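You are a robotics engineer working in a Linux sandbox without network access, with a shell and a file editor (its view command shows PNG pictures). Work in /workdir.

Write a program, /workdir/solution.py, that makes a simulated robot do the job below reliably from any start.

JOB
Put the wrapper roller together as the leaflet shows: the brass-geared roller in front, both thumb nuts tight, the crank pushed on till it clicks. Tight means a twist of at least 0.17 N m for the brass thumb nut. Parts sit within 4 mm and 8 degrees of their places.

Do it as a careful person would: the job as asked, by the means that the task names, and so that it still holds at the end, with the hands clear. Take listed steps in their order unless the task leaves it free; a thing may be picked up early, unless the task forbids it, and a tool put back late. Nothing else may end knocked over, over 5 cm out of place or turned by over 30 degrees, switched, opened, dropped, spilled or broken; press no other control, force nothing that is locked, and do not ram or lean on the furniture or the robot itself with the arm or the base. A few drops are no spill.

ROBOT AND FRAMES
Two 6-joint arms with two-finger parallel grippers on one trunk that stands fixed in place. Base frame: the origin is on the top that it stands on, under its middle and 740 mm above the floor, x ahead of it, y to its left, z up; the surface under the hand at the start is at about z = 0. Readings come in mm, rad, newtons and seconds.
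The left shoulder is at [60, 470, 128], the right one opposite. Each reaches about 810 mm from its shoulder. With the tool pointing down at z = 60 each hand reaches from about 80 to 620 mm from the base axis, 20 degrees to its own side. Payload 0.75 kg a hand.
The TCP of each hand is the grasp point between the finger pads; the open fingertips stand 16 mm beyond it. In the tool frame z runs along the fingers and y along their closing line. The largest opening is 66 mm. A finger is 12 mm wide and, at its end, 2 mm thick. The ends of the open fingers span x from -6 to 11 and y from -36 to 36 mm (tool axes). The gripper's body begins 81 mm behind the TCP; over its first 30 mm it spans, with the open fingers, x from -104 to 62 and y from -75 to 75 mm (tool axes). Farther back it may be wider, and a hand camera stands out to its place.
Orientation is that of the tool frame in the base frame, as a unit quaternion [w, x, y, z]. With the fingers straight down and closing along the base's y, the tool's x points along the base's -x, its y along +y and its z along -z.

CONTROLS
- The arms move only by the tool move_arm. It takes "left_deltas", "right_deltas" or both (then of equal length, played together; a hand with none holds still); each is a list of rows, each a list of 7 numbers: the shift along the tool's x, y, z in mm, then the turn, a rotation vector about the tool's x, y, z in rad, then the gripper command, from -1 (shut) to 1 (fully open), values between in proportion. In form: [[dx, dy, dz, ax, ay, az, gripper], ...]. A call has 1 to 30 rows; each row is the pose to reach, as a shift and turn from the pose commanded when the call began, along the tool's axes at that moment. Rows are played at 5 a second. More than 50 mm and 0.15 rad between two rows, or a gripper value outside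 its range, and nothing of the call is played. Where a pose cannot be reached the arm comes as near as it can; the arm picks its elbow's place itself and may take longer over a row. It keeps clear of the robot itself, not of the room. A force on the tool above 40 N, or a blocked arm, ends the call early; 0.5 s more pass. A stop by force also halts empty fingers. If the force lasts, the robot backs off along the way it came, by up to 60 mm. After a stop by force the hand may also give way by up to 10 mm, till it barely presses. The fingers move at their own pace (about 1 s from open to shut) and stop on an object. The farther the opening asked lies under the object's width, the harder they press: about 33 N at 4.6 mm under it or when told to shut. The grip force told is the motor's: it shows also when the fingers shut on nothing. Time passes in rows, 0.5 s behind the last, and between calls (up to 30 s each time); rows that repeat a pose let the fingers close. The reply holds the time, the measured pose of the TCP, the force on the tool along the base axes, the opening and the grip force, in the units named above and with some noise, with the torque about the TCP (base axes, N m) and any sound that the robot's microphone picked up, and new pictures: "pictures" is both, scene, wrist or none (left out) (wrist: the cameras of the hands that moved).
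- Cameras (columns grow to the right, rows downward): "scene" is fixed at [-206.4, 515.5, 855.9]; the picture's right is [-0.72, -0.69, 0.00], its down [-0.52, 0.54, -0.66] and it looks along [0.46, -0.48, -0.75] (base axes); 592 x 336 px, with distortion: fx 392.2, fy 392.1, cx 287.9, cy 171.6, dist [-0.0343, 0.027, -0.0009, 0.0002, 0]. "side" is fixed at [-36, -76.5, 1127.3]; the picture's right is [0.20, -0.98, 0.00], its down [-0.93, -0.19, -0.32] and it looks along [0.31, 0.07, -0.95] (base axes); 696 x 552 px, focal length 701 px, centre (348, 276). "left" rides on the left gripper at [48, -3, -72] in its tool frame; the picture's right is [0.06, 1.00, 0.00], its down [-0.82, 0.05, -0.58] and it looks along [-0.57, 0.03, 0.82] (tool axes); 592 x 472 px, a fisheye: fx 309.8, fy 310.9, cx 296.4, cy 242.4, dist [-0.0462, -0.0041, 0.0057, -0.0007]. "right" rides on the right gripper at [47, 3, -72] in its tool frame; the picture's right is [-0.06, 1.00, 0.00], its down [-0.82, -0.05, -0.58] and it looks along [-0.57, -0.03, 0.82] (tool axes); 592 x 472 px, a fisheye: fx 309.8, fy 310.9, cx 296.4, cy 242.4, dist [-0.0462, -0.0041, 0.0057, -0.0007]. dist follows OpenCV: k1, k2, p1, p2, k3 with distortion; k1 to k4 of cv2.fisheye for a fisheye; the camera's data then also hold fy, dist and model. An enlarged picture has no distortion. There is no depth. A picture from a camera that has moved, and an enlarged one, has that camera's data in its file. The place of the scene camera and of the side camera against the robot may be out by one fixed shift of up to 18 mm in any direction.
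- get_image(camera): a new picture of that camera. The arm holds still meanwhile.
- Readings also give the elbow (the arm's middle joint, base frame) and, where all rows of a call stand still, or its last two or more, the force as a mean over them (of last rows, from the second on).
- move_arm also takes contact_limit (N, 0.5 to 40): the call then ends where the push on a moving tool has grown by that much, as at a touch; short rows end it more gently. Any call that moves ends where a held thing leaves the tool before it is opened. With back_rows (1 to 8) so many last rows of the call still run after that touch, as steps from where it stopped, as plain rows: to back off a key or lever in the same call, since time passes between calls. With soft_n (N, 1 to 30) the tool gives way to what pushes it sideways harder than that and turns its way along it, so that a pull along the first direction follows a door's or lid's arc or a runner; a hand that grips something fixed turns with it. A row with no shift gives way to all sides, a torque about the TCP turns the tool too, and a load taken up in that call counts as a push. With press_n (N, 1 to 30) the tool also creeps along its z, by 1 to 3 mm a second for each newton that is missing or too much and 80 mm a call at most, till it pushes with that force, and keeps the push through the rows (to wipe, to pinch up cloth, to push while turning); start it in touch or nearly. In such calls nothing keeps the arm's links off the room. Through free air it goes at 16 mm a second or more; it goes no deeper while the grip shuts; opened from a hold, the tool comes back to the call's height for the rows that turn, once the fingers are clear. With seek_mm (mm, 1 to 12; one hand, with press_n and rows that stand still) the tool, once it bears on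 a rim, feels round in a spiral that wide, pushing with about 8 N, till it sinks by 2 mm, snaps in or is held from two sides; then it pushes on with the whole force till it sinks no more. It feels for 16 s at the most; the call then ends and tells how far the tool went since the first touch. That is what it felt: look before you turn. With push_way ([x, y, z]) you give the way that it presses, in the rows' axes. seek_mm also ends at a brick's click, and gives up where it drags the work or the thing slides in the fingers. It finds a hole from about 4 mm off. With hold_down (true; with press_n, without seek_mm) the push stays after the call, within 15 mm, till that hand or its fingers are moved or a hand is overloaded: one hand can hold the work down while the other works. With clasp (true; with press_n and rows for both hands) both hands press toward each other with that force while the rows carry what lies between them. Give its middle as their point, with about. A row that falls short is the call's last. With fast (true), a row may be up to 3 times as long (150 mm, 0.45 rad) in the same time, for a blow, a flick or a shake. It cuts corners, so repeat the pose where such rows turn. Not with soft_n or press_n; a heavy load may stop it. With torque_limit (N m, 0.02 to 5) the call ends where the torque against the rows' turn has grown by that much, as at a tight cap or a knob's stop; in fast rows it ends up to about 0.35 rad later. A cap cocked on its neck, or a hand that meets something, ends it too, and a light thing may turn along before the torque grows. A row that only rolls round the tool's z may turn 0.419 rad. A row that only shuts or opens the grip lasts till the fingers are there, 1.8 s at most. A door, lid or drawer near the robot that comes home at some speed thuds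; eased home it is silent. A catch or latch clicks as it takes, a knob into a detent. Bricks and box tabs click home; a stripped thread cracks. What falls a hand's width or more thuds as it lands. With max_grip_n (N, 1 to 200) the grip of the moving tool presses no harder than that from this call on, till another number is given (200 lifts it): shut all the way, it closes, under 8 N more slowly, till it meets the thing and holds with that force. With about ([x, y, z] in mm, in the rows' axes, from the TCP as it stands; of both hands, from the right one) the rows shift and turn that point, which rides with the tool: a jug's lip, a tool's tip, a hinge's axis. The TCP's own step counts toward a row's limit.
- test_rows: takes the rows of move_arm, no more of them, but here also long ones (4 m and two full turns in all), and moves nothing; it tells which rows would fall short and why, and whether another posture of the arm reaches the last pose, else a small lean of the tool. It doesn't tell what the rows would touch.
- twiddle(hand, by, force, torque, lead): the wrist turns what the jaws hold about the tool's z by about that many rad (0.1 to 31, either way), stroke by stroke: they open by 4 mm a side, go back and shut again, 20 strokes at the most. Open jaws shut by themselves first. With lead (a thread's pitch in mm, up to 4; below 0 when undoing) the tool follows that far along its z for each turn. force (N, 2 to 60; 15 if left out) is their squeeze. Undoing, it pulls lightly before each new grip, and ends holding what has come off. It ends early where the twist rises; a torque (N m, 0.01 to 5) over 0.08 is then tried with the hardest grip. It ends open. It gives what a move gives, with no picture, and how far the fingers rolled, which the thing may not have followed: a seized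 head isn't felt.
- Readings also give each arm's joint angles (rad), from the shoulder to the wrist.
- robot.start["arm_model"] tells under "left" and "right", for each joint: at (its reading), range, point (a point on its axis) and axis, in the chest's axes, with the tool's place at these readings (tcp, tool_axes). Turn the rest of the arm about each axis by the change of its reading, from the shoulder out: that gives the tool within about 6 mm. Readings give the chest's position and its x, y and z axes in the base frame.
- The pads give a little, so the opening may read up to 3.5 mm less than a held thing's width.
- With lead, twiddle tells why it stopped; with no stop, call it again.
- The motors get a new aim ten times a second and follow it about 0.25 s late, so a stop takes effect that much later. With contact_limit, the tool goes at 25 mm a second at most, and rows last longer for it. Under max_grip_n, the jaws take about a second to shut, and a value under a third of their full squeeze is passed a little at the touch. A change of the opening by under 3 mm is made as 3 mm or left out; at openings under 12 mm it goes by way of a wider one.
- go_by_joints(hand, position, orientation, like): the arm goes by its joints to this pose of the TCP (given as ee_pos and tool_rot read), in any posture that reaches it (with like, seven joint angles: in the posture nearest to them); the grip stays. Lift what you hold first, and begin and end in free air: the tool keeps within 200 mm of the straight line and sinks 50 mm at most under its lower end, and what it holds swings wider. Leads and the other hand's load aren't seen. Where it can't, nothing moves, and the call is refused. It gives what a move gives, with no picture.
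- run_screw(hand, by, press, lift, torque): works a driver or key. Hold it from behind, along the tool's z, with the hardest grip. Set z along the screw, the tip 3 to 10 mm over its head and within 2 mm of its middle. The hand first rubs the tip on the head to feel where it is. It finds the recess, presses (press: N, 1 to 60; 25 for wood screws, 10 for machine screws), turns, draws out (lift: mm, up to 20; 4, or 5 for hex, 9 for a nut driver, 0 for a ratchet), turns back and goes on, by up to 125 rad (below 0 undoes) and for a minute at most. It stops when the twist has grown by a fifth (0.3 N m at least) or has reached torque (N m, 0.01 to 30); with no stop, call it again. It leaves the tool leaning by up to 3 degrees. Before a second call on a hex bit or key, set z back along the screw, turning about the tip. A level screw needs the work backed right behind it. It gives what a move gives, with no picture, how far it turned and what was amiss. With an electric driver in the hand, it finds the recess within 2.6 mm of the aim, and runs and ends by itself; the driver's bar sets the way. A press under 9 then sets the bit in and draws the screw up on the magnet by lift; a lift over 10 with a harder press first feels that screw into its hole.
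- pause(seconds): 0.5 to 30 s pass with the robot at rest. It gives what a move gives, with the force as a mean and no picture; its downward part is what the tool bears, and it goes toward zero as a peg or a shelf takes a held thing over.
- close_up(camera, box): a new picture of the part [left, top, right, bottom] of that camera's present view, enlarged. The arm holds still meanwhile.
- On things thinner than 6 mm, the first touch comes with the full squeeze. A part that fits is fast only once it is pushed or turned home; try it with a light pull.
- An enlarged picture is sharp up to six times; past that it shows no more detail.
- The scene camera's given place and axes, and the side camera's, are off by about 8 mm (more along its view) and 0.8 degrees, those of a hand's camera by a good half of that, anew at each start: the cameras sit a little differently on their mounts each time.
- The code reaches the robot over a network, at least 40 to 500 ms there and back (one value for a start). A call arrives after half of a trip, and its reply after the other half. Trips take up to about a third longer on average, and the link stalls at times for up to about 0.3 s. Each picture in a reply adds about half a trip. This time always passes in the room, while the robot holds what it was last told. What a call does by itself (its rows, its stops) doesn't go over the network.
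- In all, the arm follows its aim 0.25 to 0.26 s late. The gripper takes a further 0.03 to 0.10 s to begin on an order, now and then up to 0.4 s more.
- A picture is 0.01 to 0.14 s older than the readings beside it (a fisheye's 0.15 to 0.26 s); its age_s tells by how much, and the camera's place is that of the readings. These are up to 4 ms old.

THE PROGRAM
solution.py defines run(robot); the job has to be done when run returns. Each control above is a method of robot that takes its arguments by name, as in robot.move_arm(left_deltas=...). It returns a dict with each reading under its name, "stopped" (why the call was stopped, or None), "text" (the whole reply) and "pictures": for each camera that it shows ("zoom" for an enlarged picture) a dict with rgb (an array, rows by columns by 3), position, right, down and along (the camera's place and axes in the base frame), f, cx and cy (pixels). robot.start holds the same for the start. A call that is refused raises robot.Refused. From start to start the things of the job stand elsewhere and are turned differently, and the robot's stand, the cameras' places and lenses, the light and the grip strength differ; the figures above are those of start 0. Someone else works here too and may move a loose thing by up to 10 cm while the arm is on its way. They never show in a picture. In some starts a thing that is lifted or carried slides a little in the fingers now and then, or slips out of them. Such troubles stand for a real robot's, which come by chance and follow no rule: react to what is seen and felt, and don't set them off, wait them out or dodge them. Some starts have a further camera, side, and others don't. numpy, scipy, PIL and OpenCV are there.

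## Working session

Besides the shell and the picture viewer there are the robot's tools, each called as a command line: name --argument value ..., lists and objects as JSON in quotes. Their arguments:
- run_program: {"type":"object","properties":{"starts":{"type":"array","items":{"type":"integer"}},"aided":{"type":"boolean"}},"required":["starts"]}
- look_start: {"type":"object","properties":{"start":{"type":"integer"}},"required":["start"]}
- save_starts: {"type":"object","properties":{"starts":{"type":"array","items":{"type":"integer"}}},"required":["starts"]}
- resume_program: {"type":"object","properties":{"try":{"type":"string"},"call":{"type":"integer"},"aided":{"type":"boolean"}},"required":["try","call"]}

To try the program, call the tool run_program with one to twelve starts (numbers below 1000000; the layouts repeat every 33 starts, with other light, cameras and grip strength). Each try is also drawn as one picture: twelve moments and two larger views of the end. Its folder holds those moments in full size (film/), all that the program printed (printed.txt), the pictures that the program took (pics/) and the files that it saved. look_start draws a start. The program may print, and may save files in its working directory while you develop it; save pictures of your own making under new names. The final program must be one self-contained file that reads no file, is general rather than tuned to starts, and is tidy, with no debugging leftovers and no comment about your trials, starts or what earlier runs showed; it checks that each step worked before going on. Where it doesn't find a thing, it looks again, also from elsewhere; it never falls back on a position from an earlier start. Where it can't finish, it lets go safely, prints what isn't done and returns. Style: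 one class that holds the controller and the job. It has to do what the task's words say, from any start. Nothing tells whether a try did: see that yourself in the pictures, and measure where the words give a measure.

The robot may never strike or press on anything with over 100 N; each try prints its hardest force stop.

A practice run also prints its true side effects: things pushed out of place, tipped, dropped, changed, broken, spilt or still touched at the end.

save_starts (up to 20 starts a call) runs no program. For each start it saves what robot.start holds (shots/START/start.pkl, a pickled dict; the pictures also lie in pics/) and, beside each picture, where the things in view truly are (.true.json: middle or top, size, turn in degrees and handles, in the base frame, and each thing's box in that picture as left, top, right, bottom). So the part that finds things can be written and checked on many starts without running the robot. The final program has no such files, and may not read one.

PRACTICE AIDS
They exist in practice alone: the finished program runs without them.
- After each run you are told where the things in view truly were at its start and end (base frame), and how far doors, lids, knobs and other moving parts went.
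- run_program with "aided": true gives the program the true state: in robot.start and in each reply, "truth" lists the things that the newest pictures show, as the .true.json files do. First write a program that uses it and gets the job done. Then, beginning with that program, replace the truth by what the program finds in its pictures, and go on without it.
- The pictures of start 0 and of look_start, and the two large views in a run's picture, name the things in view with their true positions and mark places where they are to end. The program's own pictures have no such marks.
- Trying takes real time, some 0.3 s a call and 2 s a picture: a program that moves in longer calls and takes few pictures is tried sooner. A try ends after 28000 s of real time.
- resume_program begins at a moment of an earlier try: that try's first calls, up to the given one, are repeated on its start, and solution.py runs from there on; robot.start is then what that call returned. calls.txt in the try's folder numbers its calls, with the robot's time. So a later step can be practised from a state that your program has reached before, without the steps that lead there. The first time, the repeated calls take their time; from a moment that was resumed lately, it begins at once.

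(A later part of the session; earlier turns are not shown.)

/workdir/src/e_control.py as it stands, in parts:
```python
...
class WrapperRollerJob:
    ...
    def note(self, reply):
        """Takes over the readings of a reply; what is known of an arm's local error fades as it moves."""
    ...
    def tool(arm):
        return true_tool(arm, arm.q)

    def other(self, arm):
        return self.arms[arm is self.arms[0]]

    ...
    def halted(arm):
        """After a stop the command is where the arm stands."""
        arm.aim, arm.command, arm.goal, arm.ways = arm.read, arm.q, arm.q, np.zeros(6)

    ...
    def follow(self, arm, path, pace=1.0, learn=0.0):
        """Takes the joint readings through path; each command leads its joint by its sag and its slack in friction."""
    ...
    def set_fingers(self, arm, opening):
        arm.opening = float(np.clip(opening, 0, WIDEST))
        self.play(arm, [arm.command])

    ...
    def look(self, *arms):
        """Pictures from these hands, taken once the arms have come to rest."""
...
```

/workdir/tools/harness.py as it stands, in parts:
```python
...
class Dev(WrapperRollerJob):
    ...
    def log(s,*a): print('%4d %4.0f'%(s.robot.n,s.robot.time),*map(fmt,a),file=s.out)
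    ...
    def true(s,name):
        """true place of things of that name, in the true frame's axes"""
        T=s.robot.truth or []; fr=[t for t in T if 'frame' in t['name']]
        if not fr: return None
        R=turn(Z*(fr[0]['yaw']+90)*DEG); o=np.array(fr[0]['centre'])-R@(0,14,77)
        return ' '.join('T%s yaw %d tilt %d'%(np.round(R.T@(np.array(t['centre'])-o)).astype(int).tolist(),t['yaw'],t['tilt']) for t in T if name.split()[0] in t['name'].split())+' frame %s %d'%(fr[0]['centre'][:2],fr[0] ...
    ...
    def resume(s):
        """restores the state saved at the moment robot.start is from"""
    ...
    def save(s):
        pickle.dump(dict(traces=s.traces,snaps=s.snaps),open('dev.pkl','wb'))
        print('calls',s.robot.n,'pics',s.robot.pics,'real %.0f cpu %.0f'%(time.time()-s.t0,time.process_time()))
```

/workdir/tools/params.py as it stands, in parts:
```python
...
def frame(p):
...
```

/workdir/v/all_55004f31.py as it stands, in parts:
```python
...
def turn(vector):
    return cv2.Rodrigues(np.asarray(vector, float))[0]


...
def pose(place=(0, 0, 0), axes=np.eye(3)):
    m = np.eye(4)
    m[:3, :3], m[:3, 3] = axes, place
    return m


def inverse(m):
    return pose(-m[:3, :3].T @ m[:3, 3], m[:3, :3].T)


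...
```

```bash
cd /workdir && cat src/g_handle.py tools/harness.py tools/main_dev.py tools/lg tools/show.py tools/lib.py
```

```text
    # ------------------------------------------------------------ watching a part

    def refit(self, views, thing, starts, doubt):
        """Fits a part alone from one start after another, till its outline is found; keeps the best."""
        screens, tried = [self.frame] + [other for other in self.things if other is not thing], []
        for start in starts:
            thing.pose = start
            fit(views, [thing], [belief(thing, start, doubt)], (24, 12, 5, 3), screens)
            tried.append((thing.support, thing.pose))
            if thing.support > 0.8:
                break
        thing.support, thing.pose = max(tried, key=lambda one: one[0])

    def inspect(self, thing, arms, shifts=(6 * X, -6 * X, 6 * Y, -6 * Y)):
        """Looks at a part that isn't in a hand; False if it isn't about where it was thought to be."""
        views, before = self.look(*arms), thing.pose
        self.study(views, learn=False)
        if lowest(thing.form, before) < BOARD_TOP + 4:
            mean, doubt = resting(thing.form, before, self.board)
        else:
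            mean, doubt = before, spread(3, 4)
        self.refit(views, thing, [moved(mean, shift) for shift in (0 * Z, *shifts)], doubt)
        self.study(views, [thing], [belief(thing, mean, doubt)], (5, 3))
        if thing.support < 0.5:
            thing.pose = before
        return thing.support >= 0.5

    def check_hold(self, arm, watched=False):
        """Looks how the part sits in the fingers and where the hand is, with the other hand too if that watches."""
        views = self.look(arm, self.other(arm)) if watched else self.look(arm)
        hand, thing, to_part = views[0].carrier, arm.held, adjoint(inverse(arm.hold))
        self.check_grip(arm)
        doubt = to_part @ HOLD_DOUBT @ to_part.T
        thing.pose = hand.pose @ arm.hold
        self.study(views, learn=False)
        self.refit(views, thing, [hand.pose @ step(slide) @ arm.hold for slide in SLIDES], doubt)
        self.study(views, [thing], [belief(thing, arm.hold, doubt, hand)], (5, 3))
        self.log('  hold', twist_of(inverse(hand.pose) @ thing.pose @ inverse(arm.hold)), arm.gap, 'at', inverse(self.frame.pose) @ thing.pose @ pose(thing.form.centre), self.true(thing.sort.name) if watched else '')  # DEV
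        if thing.support > 0.4:
            arm.hold = inverse(hand.pose) @ thing.pose

    def post_lookout(self, arm, tools):
        """Sends the other hand to where it best sees the held part at the last of these poses; False if there is no place."""
        partner, form, place = self.other(arm), arm.held.form, tools[-1] @ arm.hold
        busy = [body for tool in tools for body in self.bodies(arm, tool, WIDEST) + link_bodies(arm.hand, self.reach(arm, tool))]
        screens = [SimpleNamespace(form=one, pose=there) for one, there in self.obstacles() + hand_bodies(tools[-1], arm.gap)]
        part, centre = SimpleNamespace(form=form, pose=place), apply(place, form.centre)
        x, y, _ = centre - SHOULDER[partner.hand]
        scale, options = np.repeat((1, form.radius), 3), []
        partner.opening = WIDEST
        for turned, lean, roll, distance in itertools.product((0, 25, -25, 50, -50), (25, 45, 65), (0, 140, -140), (260, 320, 380)):
            tool = aimed(pointing(np.arctan2(y, x) / DEG + turned, lean, roll), centre, distance)
            q = readings_for(partner, tool)
            if q is None or self.room_for(partner, q, self.obstacles()) < 19:
                continue
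            if clearance(hand_bodies(tool, WIDEST) + link_bodies(partner.hand, q), busy, 45) < 45:
                continue
            view = SimpleNamespace(**{**vars(partner.view), 'carrier': SimpleNamespace(pose=tool),
                                      'blinds': hand_bodies(pose(), WIDEST)[:4]})
            edges = visible_edges(view, part, screens, 5)
            slopes = edge_slopes(edges, part)[edges.free] / scale
            doubt = np.trace(np.linalg.inv(slopes.T @ slopes + np.eye(6)))
            options.append((doubt + (strain(q) + abs(roll) / 300) / 10, q))
        if options:
            self.log('  lookout', len(options), min(o[0] for o in options))  # DEV
            self.travel(partner, min(options, key=lambda option: option[0])[1])
        return bool(options)

    def forget(self, thing):
        """Strikes a part off what is known; the search for it begins where it last was."""
        self.things = [other for other in self.things if other is not thing]
        self.last_place = apply(thing.pose, thing.form.centre)

    def locate(self, sort):
        """A part of a sort that is still to be mounted; looks for one near by and then all over if none is known."""
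        for attempt in range(4):
            loose = [thing for thing in self.things if thing.sort is sort and thing.seat is None]
            if loose:
                return max(loose, key=lambda thing: thing.pose[2, 3] > 60)
            if attempt == 0 and self.last_place is not None:
                middle, arm = self.last_place[:2], self.arms[int(self.last_place[1] < 0)]
                x, y = middle - SHOULDER[arm.hand][:2]
                views = [self.overlook(arm, middle, np.arctan2(y, x) / DEG + turned) for turned in (-35, 35)]
                bounds = middle - 190, middle + 190
            elif attempt < 3:
                views, bounds = self.survey(25 * attempt - 25), TABLE
            self.last_place, views = None, [view for view in views if view]
            for view in views:
                self.study([view], reaches=(20, 10, 5, 3))
            if views and attempt < 3:
                self.take_stock(views, bounds)
        raise RuntimeError(f'no {sort.name} was found')

    # ------------------------------------------------------------ handling a part

    def hover(self, arm, tool, thing):
        """The farthest of some poses behind a tool pose that is in reach and clear."""
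        obstacles = self.obstacles([thing])
        for back in (55, 42):
            q = readings_for(arm, tool @ pose(-Z * back))
            if q is not None and self.room_for(arm, q, obstacles) > 8:
                return tool @ pose(-Z * back)
        return tool @ pose(-Z * BACK)

    def take(self, thing):
        """Picks a part up, unless a close look shows it so far off that it needs a new plan."""
        plan, before = self.plan(thing), thing.pose
        if plan is None:
            self.forget(thing)
            raise RuntimeError(f'no hand can take the {thing.sort.name}')
        arm, hold = plan.arm, plan.hold
        self.log('PLAN', thing.sort.name, thing.pose, plan.arm.hand, plan.cost, 'open', plan.opening, 'to', plan.leave.target.place, plan.leave.drop, plan.leave.opening)  # DEV
        self.park(self.other(arm))
        arm.opening = plan.opening
        self.travel(arm, self.reach(arm, self.hover(arm, thing.pose @ hold.tool, thing)))
        if not self.inspect(thing, [arm]):
            self.forget(thing)
            raise RuntimeError(f'the {thing.sort.name} is not where it was')
        self.log('  seen', twist_of(inverse(before) @ thing.pose))  # DEV
        if apart(before, thing.pose) > 7:
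            return
        tool = thing.pose @ hold.tool
        self.settle(arm, tool @ pose(-Z * 24), tool[:3, 2], 1.3)
        self.line(arm, tool, 0.3)
        self.log('  at grasp', twist_of(inverse(tool) @ self.tool(arm)))  # DEV
        self.set_fingers(arm, 0)
        self.log('  shut', twist_of(inverse(tool) @ self.tool(arm)), arm.gap)  # DEV
        if abs(arm.gap - hold.width + 1) > 5 or arm.gap < 0.7:
            self.set_fingers(arm, plan.opening)
            raise RuntimeError(f'the fingers did not shut on the {thing.sort.name}')
        reached = inverse(tool) @ self.tool(arm)
        arm.held, arm.width, arm.tries = thing, hold.width, 0
        arm.hold = inverse(hold.tool @ step(twist_of(reached) * (1, 0, 1, 0, 1, 0)))
        self.line(arm, moved(tool, LIFT * Z), 0.3, learn=0.7)
        self.check_grip(arm)

    @staticmethod
    def check_grip(arm):
        if arm.gap < 0.7:
            raise RuntimeError(f'the {arm.held.sort.name} has left the fingers')

    def tool_for(self, arm, target, offset):
        """The tool's pose with the part that it holds at an offset from a target."""
        place = target.place if target.seat is None else self.frame.pose @ target.seat
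        return moved(place, offset) @ inverse(arm.hold)

    def align(self, arm, target, offset, way, watched):
        """Brings the held part to an offset from a target, by sight."""
        form = arm.held.form
        for _ in range(3):
            self.check_hold(arm, watched)
            tool, points = self.tool_for(arm, target, offset), apply(arm.hold, 0.7 * box(*zip(form.low, form.high)))
            far = apart(self.tool(arm), tool)
            off = self.settle(arm, tool, way, 2.0 if target.seat is None else arm.held.sort.slack, points)
            self.log('  align', far, off)  # DEV
            if far < 4:
                break

    def advance(self, arm, tool, stride=5.0, lag=7.5):
        """Goes on in short steps till the hand is at a pose or stays behind by lag; tells how far short of it that is."""
        start = true_tool(arm, arm.goal)
        length, gone = np.linalg.norm(tool[:3, 3] - start[:3, 3]), 0.0
        way = unit(tool[:3, 3] - start[:3, 3])
        while True:
            short = (tool[:3, 3] - self.tool(arm)[:3, 3]) @ way
            if short < 1 or short - (length - gone) > lag:
                return short
            gone += np.clip(short - 0.5, 1.5, stride)
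            self.line(arm, moved(between(start, tool, min(gone / length, 1)), way * max(gone - length, 0)))
            self.log('    step', length - gone, self.tool(arm)[:3, 3] - true_tool(arm, arm.goal)[:3, 3], self.reply[arm.hand + '_ft_force'])  # DEV

    def release(self, arm, opening):
        """Opens the fingers and draws them off the part."""
        thing, tool = arm.held, self.tool(arm)
        thing.pose, arm.held = tool @ arm.hold, None
        if apart(true_tool(arm, arm.goal), tool) > 2.5:
            self.follow(arm, [arm.q])
        self.set_fingers(arm, opening)
        self.line(arm, self.hover(arm, tool, thing), 0.3)

    def onward(self, arm):
        """Where and how to leave the held part: in its seat if the hold allows, else on a free spot."""
        hold, obstacles = SimpleNamespace(tool=inverse(arm.hold), width=arm.width), self.obstacles()
        leave = self.delivery(arm, hold, self.seat_targets(arm.held.sort), obstacles) if arm.tries < 4 else None
        leave = leave or self.delivery(arm, hold, self.spot_targets(arm.held, obstacles), obstacles)
        if leave is None:
            raise RuntimeError(f'there is no place for the {arm.held.sort.name}')
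        return leave

    def deliver(self, arm):
        """Takes the held part to its target, lets go of it there and looks how it lies."""
        thing, leave = arm.held, self.onward(arm)
        target, way = leave.target, -unit(leave.target.route[-1])
        self.log('DELIVER', thing.sort.name, arm.hand, leave.cost, 'to', target.place, leave.drop, leave.opening)  # DEV
        arm.tries += 1
        tools = [self.tool_for(arm, target, offset) for offset in target.route]
        if apart(self.tool(arm), tools[0]) > 15:
            self.park(self.other(arm))
        self.travel(arm, self.reach(arm, tools[0]))
        end = self.tool_for(arm, target, -way * leave.drop)
        watched = self.post_lookout(arm, [end, end @ pose(-Z * 55), *tools])
        arm.way_out = list(tools[:1])
        for k, offset in enumerate(target.route):
            if k and self.advance(arm, self.tool_for(arm, target, offset), 8) > 4:
                raise RuntimeError(f'the {thing.sort.name} was held up on its way')
            self.align(arm, target, offset, way, watched)
            arm.way_out.insert(0, self.tool(arm))
        short = self.advance(arm, self.tool_for(arm, target, -way * (leave.drop or -1)))
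        self.log('  short', short, self.true(thing.sort.name))  # DEV
        if thing.sort is NUT and target.seat is not None:
            self.nut_test(arm)
        if short > 4:
            raise RuntimeError(f'the {thing.sort.name} did not go in')
        arm.way_out = []
        self.frame.covariance = self.frame.covariance + FRAME_DOUBT * (target.seat is not None)
        self.release(arm, leave.opening)
        thing.pose = target.place if target.seat is None else self.frame.pose @ target.seat
        self.set_fingers(arm, WIDEST)
        self.confirm(thing, target, self.arms if watched else [arm])

    def confirm(self, thing, target, arms):
        """Looks at a part that was let go, and notes its seat if it is in it."""
        way = unit(target.route[-1])
        if not self.inspect(thing, arms, [way * rise for rise in (6, 12, 20, 28)]):
            self.forget(thing)
            raise RuntimeError(f'the {thing.sort.name} is not where it was let go')
        seat = inverse(self.frame.pose) @ thing.pose
        self.log('  left at', thing.sort.name, thing.support, seat, self.true(thing.sort.name))  # DEV
        if target.seat is not None:
            if not seated(thing.sort, seat):
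                raise RuntimeError(f'the {thing.sort.name} is not in its seat')
            thing.seat = seat

    # ------------------------------------------------------------ the job

    def recover(self):
        """After a step that failed: takes note of what has left the fingers and gets the hands into free air."""
        self.frame.covariance = self.frame.covariance + FRAME_DOUBT
        for arm in self.arms:
            if arm.held and arm.gap < 0.7:
                arm.held.pose = self.tool(arm) @ arm.hold
                self.forget(arm.held)
                arm.held = None
            way_out, arm.way_out = arm.way_out, []
            if not way_out and self.room_for(arm, arm.q, self.obstacles()) < 5:
                way_out = [moved(self.tool(arm), LIFT * Z) if arm.held else self.tool(arm) @ pose(-Z * BACK)]
            for tool in way_out:
                self.line(arm, tool, 0.3)

    def done(self, sort):
        return sum(thing.sort is sort and thing.seat is not None for thing in self.things) == len(sort.seats)

    def mount(self, sort):
        """Gets all parts of a sort into their seats, going on from however things stand after a mishap."""
        failures, trouble = 0, None
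        while not self.done(sort):
            try:
                if trouble:
                    trouble = None
                    self.recover()
                arm = next((arm for arm in self.arms if arm.held), None)
                self.mark('step ' + sort.name)  # DEV
                if arm:
                    self.deliver(arm)
                else:
                    self.take(self.locate(sort))
            except RuntimeError as error:
                self.log('TROUBLE', error)  # DEV
                failures, trouble = failures + 1, error
                if failures > PATIENCE:
                    raise
"""dev harness: logs, checkpoints"""
import sys,time,pickle,traceback
sys.path.insert(0,'/workdir/tools')
import lib
from lib import *
def fmt(a):
    if isinstance(a,(float,np.floating)): return '%.2f'%a
    if isinstance(a,np.ndarray) and a.shape==(6,): return '['+' '.join('%.1f'%x for x in a*[1,1,1,57.3,57.3,57.3])+']'
    if isinstance(a,np.ndarray) and a.shape==(4,4): return fmt(twist_of(a))
    if isinstance(a,(list,tuple,np.ndarray)): return '['+' '.join(fmt(x) for x in a)+']'
    return str(a)
class Spy:
    def __init__(s,robot): s.r=robot; s.n=0; s.pics=0; s.truth=robot.start.get('truth'); s.start=robot.start; s.Refused=robot.Refused; s.time=0; s.last=None
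    def __getattr__(s,name):
        f=getattr(s.r,name)
        def call(**kw):
            s.n+=1; r=f(**kw); s.time=r.get('time_s',s.time); s.last=r
            if r.get('pictures'): s.pics+=1
            if r.get('truth'): s.truth=r['truth']
            return r
        return call
class Dev(WrapperRollerJob):
    def __init__(s,robot):
        s.out=open('log.txt','w',buffering=1); s.traces=[]; s.snaps=[]; s.t0=time.time()
        super().__init__(Spy(robot))
    def log(s,*a): print('%4d %4.0f'%(s.robot.n,s.robot.time),*map(fmt,a),file=s.out)
    def trace(s,arm,learn): s.traces.append(dict(n=s.robot.n,hand=arm.hand,goal=arm.goal,q=arm.q,cmd=arm.command,learn=learn,sag=arm.sag,ways=arm.ways,held=arm.held.sort.name if arm.held else None,force=s.reply[arm.hand+'_ft_force']))
    def keep(s,v):
        v.n=s.robot.n; cv2.imwrite('look%04d.png'%v.n,v.rgb[...,::-1])
    def snap(s,views,things,expected):
        th=[s.frame,s.board,*things]
        s.log('  study',' '.join('%s%d %s'%(v.carrier.arm.hand[0],v.n,fmt(twist_of(inverse(e)@v.carrier.pose))) for v,e in zip(views,expected)),' '.join('%s:%.2f/%d'%(t.sort.name[:5] if hasattr(t,'sort') else 'fb'[t is s.board],getattr(t,'support',0),getattr(t,'count',0)) for t in th))
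        for view,e in zip(views,expected):
            p=s.other(view.carrier.arm)
            s.snaps.append(dict(n=view.n,view={k:v for k,v in vars(view).items() if k not in('rgb','soft','blinds','carrier','shows')},carrier=view.carrier.pose,q=view.carrier.q,gap=view.carrier.gap,hand=view.carrier.arm.hand,expected=e,partner=(p.hand,p.q,s.tool(p),p.gap),
            things=[(t.sort.name if hasattr(t,'sort') else 'board',t.pose) for t in th],screens=[(t.sort.name,t.pose) for t in s.things if not any(t is o for o in things)]))
    def true(s,name):
        """true place of things of that name, in the true frame's axes"""
        T=s.robot.truth or []; fr=[t for t in T if 'frame' in t['name']]
        if not fr: return None
        R=turn(Z*(fr[0]['yaw']+90)*DEG); o=np.array(fr[0]['centre'])-R@(0,14,77)
        return ' '.join('T%s yaw %d tilt %d'%(np.round(R.T@(np.array(t['centre'])-o)).astype(int).tolist(),t['yaw'],t['tilt']) for t in T if name.split()[0] in t['name'].split())+' frame %s %d'%(fr[0]['centre'][:2],fr[0]['yaw'])
    def mark(s,name):
        s.log('MARK',name)
        def th(t): return dict(sort=t.sort.name,pose=t.pose,seat=t.seat,**{k:v for k,v in vars(t).items() if k in('tight','done','tries')})
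        idx=lambda t:None if t is None else [k for k,o in enumerate(s.things) if o is t][0]
        st=dict(things=[th(t) for t in s.things],frame=s.frame.pose,fcov=s.frame.covariance,board=s.board.pose,arms=[{**vars(a),'held':idx(a.held),'view':NS(**{**vars(a.view),'soft':None,'blinds':(),'carrier':None})} for a in s.arms],n=s.robot.n,time=s.robot.time,name=name)
        pickle.dump(st,open('mark_%04d.pkl'%s.robot.n,'wb'))
    def resume(s):
        """restores the state saved at the moment robot.start is from"""
        st0=s.robot.start
        if st0['time_s']<1: return False
        for f in sorted(glob.glob('/workdir/runs/*/mark_*.pkl'))[::-1]:
            st=pickle.load(open(f,'rb'))
            if abs(st['time']-st0['time_s'])<0.6 and all(np.abs(a['read'][:3,3]-st0[a['hand']+'_ee_pos']).max()<1.5 for a in st['arms']): break
        else: raise Exception('no mark for %s'%st0['time_s'])
        K={k.name:k for k in LEAFLET_ORDER}
        s.things=[NS(**{**t,'sort':K[t['sort']],'form':K[t['sort']].form}) for t in st['things']]
        s.frame=NS(form=FRAME,pose=st['frame'],covariance=st['fcov'],support=0,count=0); s.board=NS(form=BOARD,pose=st['board'],support=0,count=0)
        s.arms=[NS(**{**a,'held':None if a['held'] is None else s.things[a['held']]}) for a in st['arms']]
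        s.robot.n=st['n']; s.robot.time=st['time']; s.note(st0); s.log('resumed',f,st['name']); return True
    def save(s):
        pickle.dump(dict(traces=s.traces,snaps=s.snaps),open('dev.pkl','wb'))
        print('calls',s.robot.n,'pics',s.robot.pics,'real %.0f cpu %.0f'%(time.time()-s.t0,time.process_time()))
import sys; sys.path.insert(0,'/workdir/tools')
from harness import *
def run(robot):
    j=Dev(robot)
    try:
        if not j.resume():
            for arm in j.arms: j.synchronise(arm)
            for arm in j.arms: j.park(arm)
            j.get_bearings(); j.mark('bearings')
        for sort in (PAN,BAR,IDLER,DRIVE,BLOCK):
            j.mount(sort)
    except Exception: j.log(traceback.format_exc()[-900:])
    finally: j.save()
#!/bin/bash
# lg RUN [from_call] [to_call] : compact log
awk -v a=${2:-30} -v b=${3:-99999} '($1+0>=a && $1+0<=b) || $1+0==0' /workdir/runs/$1*/log.txt | grep -v -e candidate -e MARK | cut -c1-${W:-190}
"""show.py run n1 n2 ... : overlays of the last study of those looks"""
import sys; sys.path.insert(0,'/workdir/tools')
from lib import *
def snapview(d,s):
    rgb=cv2.imread(f'{d}/look%04d.png'%s['n'])[...,::-1].copy()
    v=NS(**s['view']); v.rgb=rgb; v.soft=cv2.GaussianBlur(rgb.astype(np.float32),(0,0),0.7); v.carrier=NS(pose=s['carrier']); v.shows=None
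    v.blinds=hand_bodies(pose(),s['gap'])[:4]+[(RAIL,pose())]
    if 'partner' in s: h,q,T,g=s['partner']; v.blinds+=[(f,inverse(s['carrier'])@p) for f,p in hand_bodies(T,g)+link_bodies(h,q)]
    K={k.name:k.form for k in LEAFLET_ORDER}
    th=[NS(form=K.get(n,FRAME if k==0 else BOARD),pose=p) for k,(n,p) in enumerate(s['things'])]
    return v,th,[NS(form=K[n],pose=p) for n,p in s['screens']]
if __name__=='__main__':
    d=glob.glob('/workdir/runs/%s*'%sys.argv[1])[0]; S=pickle.load(open(d+'/dev.pkl','rb'))['snaps']
    sc=float(os.environ.get('SC',1)); ims=[]
    for n in map(int,sys.argv[2:]):
        s=[x for x in S if x['n']==n][-1]; v,th,scr=snapview(d,s)
        im=draw(v,th,sc,screens=scr); cv2.putText(im,str(n),(5,20),0,.7,(0,255,255),2); ims.append(im)
    montage(ims,'/workdir/v/m.png',min(len(ims),int(os.environ.get('COLS',3))),1)
"""loads the source pieces into one namespace"""
import glob,pickle,sys,os,time
_src=''.join(open(_f).read() for _f in sorted(glob.glob('/workdir/src/*.py')))
_name='/workdir/v/all_%x.py'%(hash(len(_src))^__import__('zlib').crc32(_src.encode()))
if not os.path.exists(_name): open(_name,'w').write(_src)
exec(compile(_src,_name,'exec'))
sys.path.insert(0,'/workdir/tools')
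from mont import montage
NS=SimpleNamespace
np.set_printoptions(precision=2,suppress=True,linewidth=200)
def q2R(q): return Rotation.from_quat([q[1],q[2],q[3],q[0]]).as_matrix()
def draw(view,things,scale=1,sets=None,screens=()):
    im=cv2.resize(view.rgb[...,::-1].copy(),None,fx=scale,fy=scale,interpolation=cv2.INTER_CUBIC)
    for t in things:
        e=visible_edges(view,t,[o for o in (*things,*screens) if o is not t],4/scale)
        if not len(e.index): continue
        find_edges(e,3); ok=np.max((np.abs(e.offset)<1+np.hypot(.5,.25*view.f/e.distance)[:,None])*e.weight,axis=1)>.15
        for p,o in zip(pixels(view,e.rays@camera_of(view)[:3,:3]),ok):
            x,y=np.round((p+.5)*scale-.5).astype(int); im[y:y+1+(scale<1.5)*0+1,x:x+2]=(255,255,0) if o else (255,0,255)
    return im
def load(run): return pickle.load(open(glob.glob(f'/workdir/runs/{run}*/log.pkl')[0],'rb'))
```

```bash
cd /workdir && ls runs runs/024_start3 | head -80; tools/lg 024_start3 380 460; tail -n 30 runs/024_start3/calls.txt | cut -c1-260; cat runs/024_start3/printed.txt | tail -30
```

```text
runs:
002_start1
005_start0
006_start1
007_start1
008_start23
009_start10
009_start2
009_start4
010_start4
011_start4
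012_start0
012_start25
012_start5
012_start9
013_start0
014_start0
015_start0
016_start5
017_start5
018_start5
019_start5
020_start12
020_start5
021_start12
021_start5
022_start12
022_start5
023_start12
023_start5
024_start12
024_start3

runs/024_start3:
calls.txt
dev.pkl
film
film.png
log.txt
look0007.png
look0010.png
look0013.png
look0016.png
look0020.png
look0023.png
look0026.png
look0029.png
look0033.png
look0043.png
look0044.png
look0050.png
look0051.png
look0067.png
look0068.png
look0079.png
look0080.png
look0086.png
look0098.png
look0099.png
look0119.png
look0120.png
look0127.png
look0137.png
look0138.png
look0147.png
look0148.png
look0171.png
look0172.png
look0176.png
look0185.png
look0186.png
look0192.png
look0193.png
look0206.png
look0207.png
look0211.png
look0221.png
look0222.png
look0238.png
look0239.png
 380  615     step -6.90 [0.42 1.28 10.35] [1.80 1.90 14.10]
 380  615   short 3.45 T[0, 91, 119] yaw 90 tilt 0 T[0, -89, 121] yaw 90 tilt 1 frame [415.0, 14.0] -90
 387  622   study l386 [0.2 0.0 -0.2 0.0 0.0 0.0] r387 [0.3 0.3 -0.5 0.0 -0.0 -0.0] f:0.92/129 b:0.97/235
 387  622   study l386 [0.1 0.0 -0.1 0.0 0.0 0.0] r387 [0.3 0.2 -0.5 0.0 -0.0 -0.0] f:0.89/131 b:0.97/234 block:0.95/147
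 387  622   left at block 0.95 [-0.1 -90.2 104.6 -0.5 0.1 -0.1] T[0, 91, 119] yaw 90 tilt 0 T[0, -90, 119] yaw 90 tilt 0 frame [415.0, 14.0] -90
 387  622 PLAN nut [270.1 -189.1 8.0 0.1 0.5 0.7] right 0.90 open 47 to [421.8 -88.4 133.2 0.0 0.0 0.4] 0 37
 391  631   study r391 [-1.3 0.2 0.1 -0.1 -0.2 -0.1] f:0.79/16 b:0.88/47
 391  631   study r391 [-1.2 0.1 0.0 -0.1 -0.2 -0.1] f:0.79/16 b:0.88/46 nut:0.84/22
 391  631   seen [-0.6 1.1 0.2 -0.1 0.1 0.2]
 394  636   at grasp [0.1 -0.2 0.3 -0.0 -0.1 -0.2]
 395  637   shut [-0.1 0.1 1.4 -0.1 -0.1 -0.2] 21.90
 396  639 DELIVER nut right 0.79 to [422.1 -88.3 133.2 -0.0 -0.0 -179.6] 0 37
 399  650   lookout 37 2.93
 404  658   study r403 [-0.8 0.0 -0.3 0.2 -0.1 0.0] l404 [0.1 -0.6 0.5 0.1 -0.2 0.1] f:0.84/160 b:0.57/84
 404  658   study r403 [-0.8 0.1 -0.2 0.2 -0.1 0.0] l404 [0.1 -0.5 0.5 0.1 -0.2 0.1] f:0.83/161 b:0.58/84 nut:0.93/69
 404  658   hold [0.3 -0.1 -0.0 -0.1 0.3 -0.1] 21.90 at [0.1 -89.2 157.6 -1.1 -1.0 -179.5] T[-133, -74, 17] yaw -77 tilt 0 T[0, -89, 157] yaw 68 tilt 1 frame [415.0, 14.0] -90
 408  664   align 4.72 0.40
 411  665   study r410 [-0.2 0.0 -0.0 0.0 -0.1 0.0] l411 [0.0 0.1 0.0 -0.0 -0.0 0.0] f:0.82/163 b:0.56/83
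 411  665   study r410 [-0.2 -0.0 0.0 0.0 -0.0 0.0] l411 [0.0 0.1 0.0 -0.0 -0.0 0.0] f:0.81/163 b:0.56/83 nut:0.90/69
 411  665   hold [-0.0 -0.0 0.0 0.1 0.1 -0.0] 21.90 at [-0.1 -90.1 162.8 0.2 -0.0 179.9] T[-133, -74, 17] yaw -77 tilt 0 T[0, -90, 163] yaw 67 tilt 0 frame [415.0, 14.0] -90
 413  669   align 0.62 0.24
 414  670     step 16.00 [-0.46 0.09 -0.10] [11.80 11.00 3.10]
 415  670     step 11.00 [-0.29 0.43 0.74] [11.50 10.80 3.80]
 416  671     step 6.00 [0.44 -0.23 2.42] [10.40 9.90 3.20]
 417  672     step 1.00 [-0.06 -0.39 5.97] [9.10 8.30 6.20]
 418  673     step -4.00 [-0.26 -0.40 10.91] [4.40 3.90 13.50]
 418  673   short 6.90 T[-133, -74, 17] yaw -77 tilt 0 T[0, -90, 148] yaw 68 tilt 0 frame [415.0, 14.0] -90
 419  722 TW [1.8 -93.0 191.1 160.9 80.1 0.1] 65.60 [time_s: 722.3 stopped: the force on the tool changed by as much as was asked; the commanded pose is now the measured one fingers rolled: 
 422  723 T[-133, -74, 17] yaw -77 tilt 0 T[0, -90, 148] yaw -29 tilt 0 frame [415.0, 14.0] -90
 423  729 TW [1.8 -93.6 190.5 161.0 79.9 0.3] 0.00 [time_s: 728.9 fingers rolled: 0.0 strokes: 0 stopped: the jaws are shut, and hold nothing] the jaws are shut, and hold nothing
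 426  730 T[-133, -74, 17] yaw -77 tilt 0 T[0, -90, 148] yaw -29 tilt 0 frame [415.0, 14.0] -90
 427  733 TW [1.9 -93.6 191.0 161.0 79.9 0.4] 0.00 [time_s: 732.7 fingers rolled: 0.0 strokes: 0 stopped: the jaws are shut, and hold nothing] the jaws are shut, and hold nothing
 430  734 T[-133, -74, 17] yaw -77 tilt 0 T[0, -90, 148] yaw -29 tilt 0 frame [415.0, 14.0] -90
 431  736 TW [1.9 -93.4 191.8 161.0 79.9 0.6] 0.00 [time_s: 736.4 fingers rolled: 0.0 strokes: 0 stopped: the jaws are shut, and hold nothing] the jaws are shut, and hold nothing
 434  738 T[-133, -74, 17] yaw -77 tilt 0 T[0, -90, 148] yaw -29 tilt 0 frame [415.0, 14.0] -90
 435  740 TW [1.8 -93.5 192.3 161.0 79.9 0.6] 0.00 [time_s: 740.2 fingers rolled: 0.0 strokes: 0 stopped: the jaws are shut, and hold nothing] the jaws are shut, and hold nothing
 438  741 T[-133, -74, 17] yaw -77 tilt 0 T[0, -90, 148] yaw -29 tilt 0 frame [415.0, 14.0] -90
 439  744 TW [1.8 -93.5 192.9 161.0 79.9 0.7] 0.00 [time_s: 744.0 fingers rolled: 0.0 strokes: 0 stopped: the jaws are shut, and hold nothing] the jaws are shut, and hold nothing
 442  745 T[-133, -74, 17] yaw -77 tilt 0 T[0, -90, 148] yaw -29 tilt 0 frame [415.0, 14.0] -90
 442  745 Traceback (most recent call last):
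  File "solution.py", line 18, in run
    for sort in (PAN,BAR,IDLER,DRIVE,BLOCK,NUT): j.mount(sort)
                                                 ~~~~~~~^^^^^^
  File "/workdir/v/all_55004f31.py", line 1586, in mount
    self.deliver(arm)
    ~~~~~~~~~~~~^^^^^
  File "/workdir/v/all_55004f31.py", line 1533, in deliver
    self.nut_test(arm)
    ~~~~~~~~~~~~~^^^^^
  File "solution.py", line 10, in nut_test
    raise Exception('end')
Exception: end

413 668.8 s move_arm
414 669.7 s move_arm
415 670.5 s move_arm
416 671.4 s move_arm
417 672.2 s move_arm
418 673.1 s move_arm
419 722.3 s twiddle
420 723.4 s pause
421 723.6 s get_image
422 724.0 s get_image
423 728.9 s twiddle
424 730.0 s pause
425 730.2 s get_image
426 730.4 s get_image
427 732.7 s twiddle
428 733.8 s pause
429 734.0 s get_image
430 734.2 s get_image
431 736.4 s twiddle
432 737.6 s pause
433 737.7 s get_image
434 738.0 s get_image
435 740.2 s twiddle
436 741.4 s pause
437 741.5 s get_image
438 741.7 s get_image
439 744.0 s twiddle
440 745.1 s pause
441 745.3 s get_image
442 745.5 s get_image
calls 442 pics 81 real 752 cpu 43
```

View /workdir/start0/pics/000_side.png

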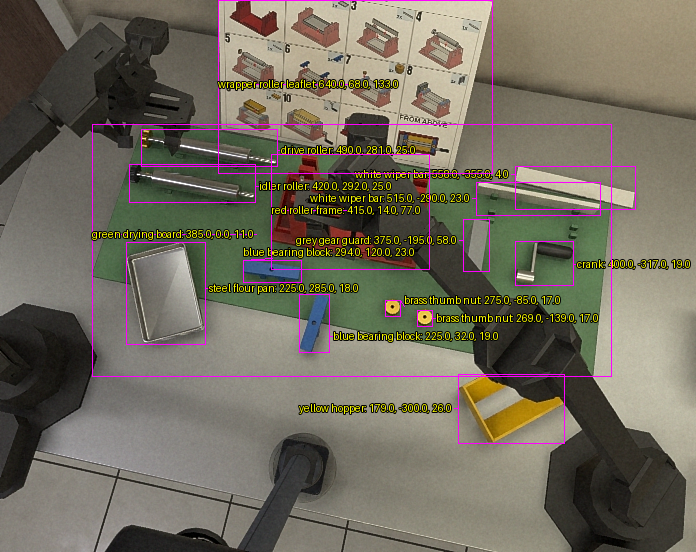

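```bash
cd /workdir && cat > solution.py <<'EOF'
import sys; sys.path.insert(0,'/workdir/tools')
from harness import *
class D(Dev):
    def roll(s,arm,angle,**kw):
        n=int(abs(angle)/0.4)+1
        rows=[[0,0,0,0,0,angle*(k+1)/n,float(2*arm.opening/WIDEST-1)] for k in range(n)]
        r=s.note(s.robot.move_arm(**{arm.hand+'_deltas':rows},pictures='none',**kw))
        if r['stopped']: s.log('STOP',r['stopped']); s.halted(arm)
        else:
            d=np.zeros(6); d[5]=SIGN[arm.hand]*angle
            arm.aim=arm.aim@pose(axes=turn(Z*angle)); arm.command=arm.command+d; arm.goal=arm.goal+d
        s.rep(arm,'roll %.1f'%angle)
    def rep(s,arm,t):
        r=s.reply; T=inverse(s.frame.pose)@s.tool(arm)
        s.log(t,T[:3,3],'q5 %.3f lag %.3f'%(arm.q[5],arm.command[5]-arm.q[5]),'gap',arm.gap,r[arm.hand+'_grip_force'],'F',r[arm.hand+'_ft_force'],'M',r[arm.hand+'_ft_torque'],[l for l in r['text'].split('\n') if not l.startswith(('left_','right_','chest','time_s'))])
    def nut_test(s,arm):
        s.rep(arm,'start'); s.log(arm.q)
        s.follow(arm,[arm.q]); s.rep(arm,'relieved')
        sg=SIGN[arm.hand]
        for stroke in range(9):
            left=2.7-sg*arm.command[5]
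            for k in range(3):
                s.roll(arm,left/3)
                if abs(arm.command[5]-arm.q[5])>0.15 or abs(s.reply[arm.hand+'_ft_torque'][2])>0.35: return s.fin(arm)
            s.set_fingers(arm,33); s.rep(arm,'open')
            s.look(s.other(arm)); s.log(s.true('nut'))
            s.roll(arm,-5.4)
            s.set_fingers(arm,0); s.rep(arm,'shut')
    def fin(s,arm):
        s.look(s.other(arm)); s.log(s.true('nut'))
def run(robot):
    j=D(robot)
    try:
        j.resume()
        j.nut_test(j.arms[1])
    except Exception: j.log(traceback.format_exc()[-900:])
    finally: j.save()
EOF
```

```text
(no output)
```

resume_program --try "024_start3" --call 418 --aided true

```text
start 3: the program ran to its end; ended at 781 s after 73 calls; force stops 0; side effects: none; picture: runs/025_start3/film.png
truly, at the start (base frame, mm): steel flour pan middle [274.0, 395.0, 18.0], turned 43.0 degrees; white wiper bar middle [536.0, -331.0, 23.0], turned 114.0 degrees; drive roller middle [490.0, 281.0, 25.0], turned 0.0 degrees; blue bearing block middle [262.0, 213.0, 23.0], turned 5.0 degrees; white wiper bar middle [470.0, -290.0, 23.0], turned -90.0 degrees; idler roller middle [420.0, 292.0, 25.0], turned 0.0 degrees; blue bearing block middle [159.0, 18.0, 15.0], turned 86.0 degrees; yellow hopper middle [205.0, -322.0, 26.0], turned -117.0 degrees; grey gear guard middle [375.0, -195.0, 58.0], turned -90.0 degrees; brass thumb nut middle [282.0, -74.0, 17.0], turned -77.0 degrees; brass thumb nut middle [263.0, -189.0, 17.0], turned -112.0 degrees; crank middle [400.0, -317.0, 19.0], turned 0.0 degrees; red roller frame middle [415.0, 14.0, 77.0], turned -90.0 degrees; green drying board middle [385.0, 0.0, 11.0], turned -90.0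 degrees; wrapper roller leaflet middle [637.0, 0.0, 133.0], turned -90.0 degrees
truly, at the end (base frame, mm): steel flour pan middle [414.0, 1.0, 31.0], turned 90.0 degrees; white wiper bar middle [453.0, 1.0, 105.0], turned 90.0 degrees; drive roller middle [399.0, -5.0, 98.0], turned 0.0 degrees; blue bearing block middle [416.0, 91.0, 119.0], turned 90.0 degrees; white wiper bar middle [378.0, 0.0, 105.0], turned 90.0 degrees; idler roller middle [431.0, 5.0, 98.0], turned -180.0 degrees; blue bearing block middle [415.0, -90.0, 118.0], turned 90.0 degrees; yellow hopper middle [205.0, -322.0, 26.0], turned -117.0 degrees; grey gear guard middle [375.0, -195.0, 58.0], turned -90.0 degrees; brass thumb nut middle [282.0, -74.0, 17.0], turned -77.0 degrees; brass thumb nut middle [415.0, -90.0, 142.0], turned 42.0 degrees; crank middle [400.0, -317.0, 19.0], turned 0.0 degrees; red roller frame middle [415.0, 14.0, 77.0], turned -90.0 degrees; green drying board middle [385.0, 0.0, 11.0], turned -90.0 degrees; wrapper roller leaflet middle [637.0, 0.0, 133.0], turned -90.0 degrees
calls 491 pics 9 real 158 cpu 1
```

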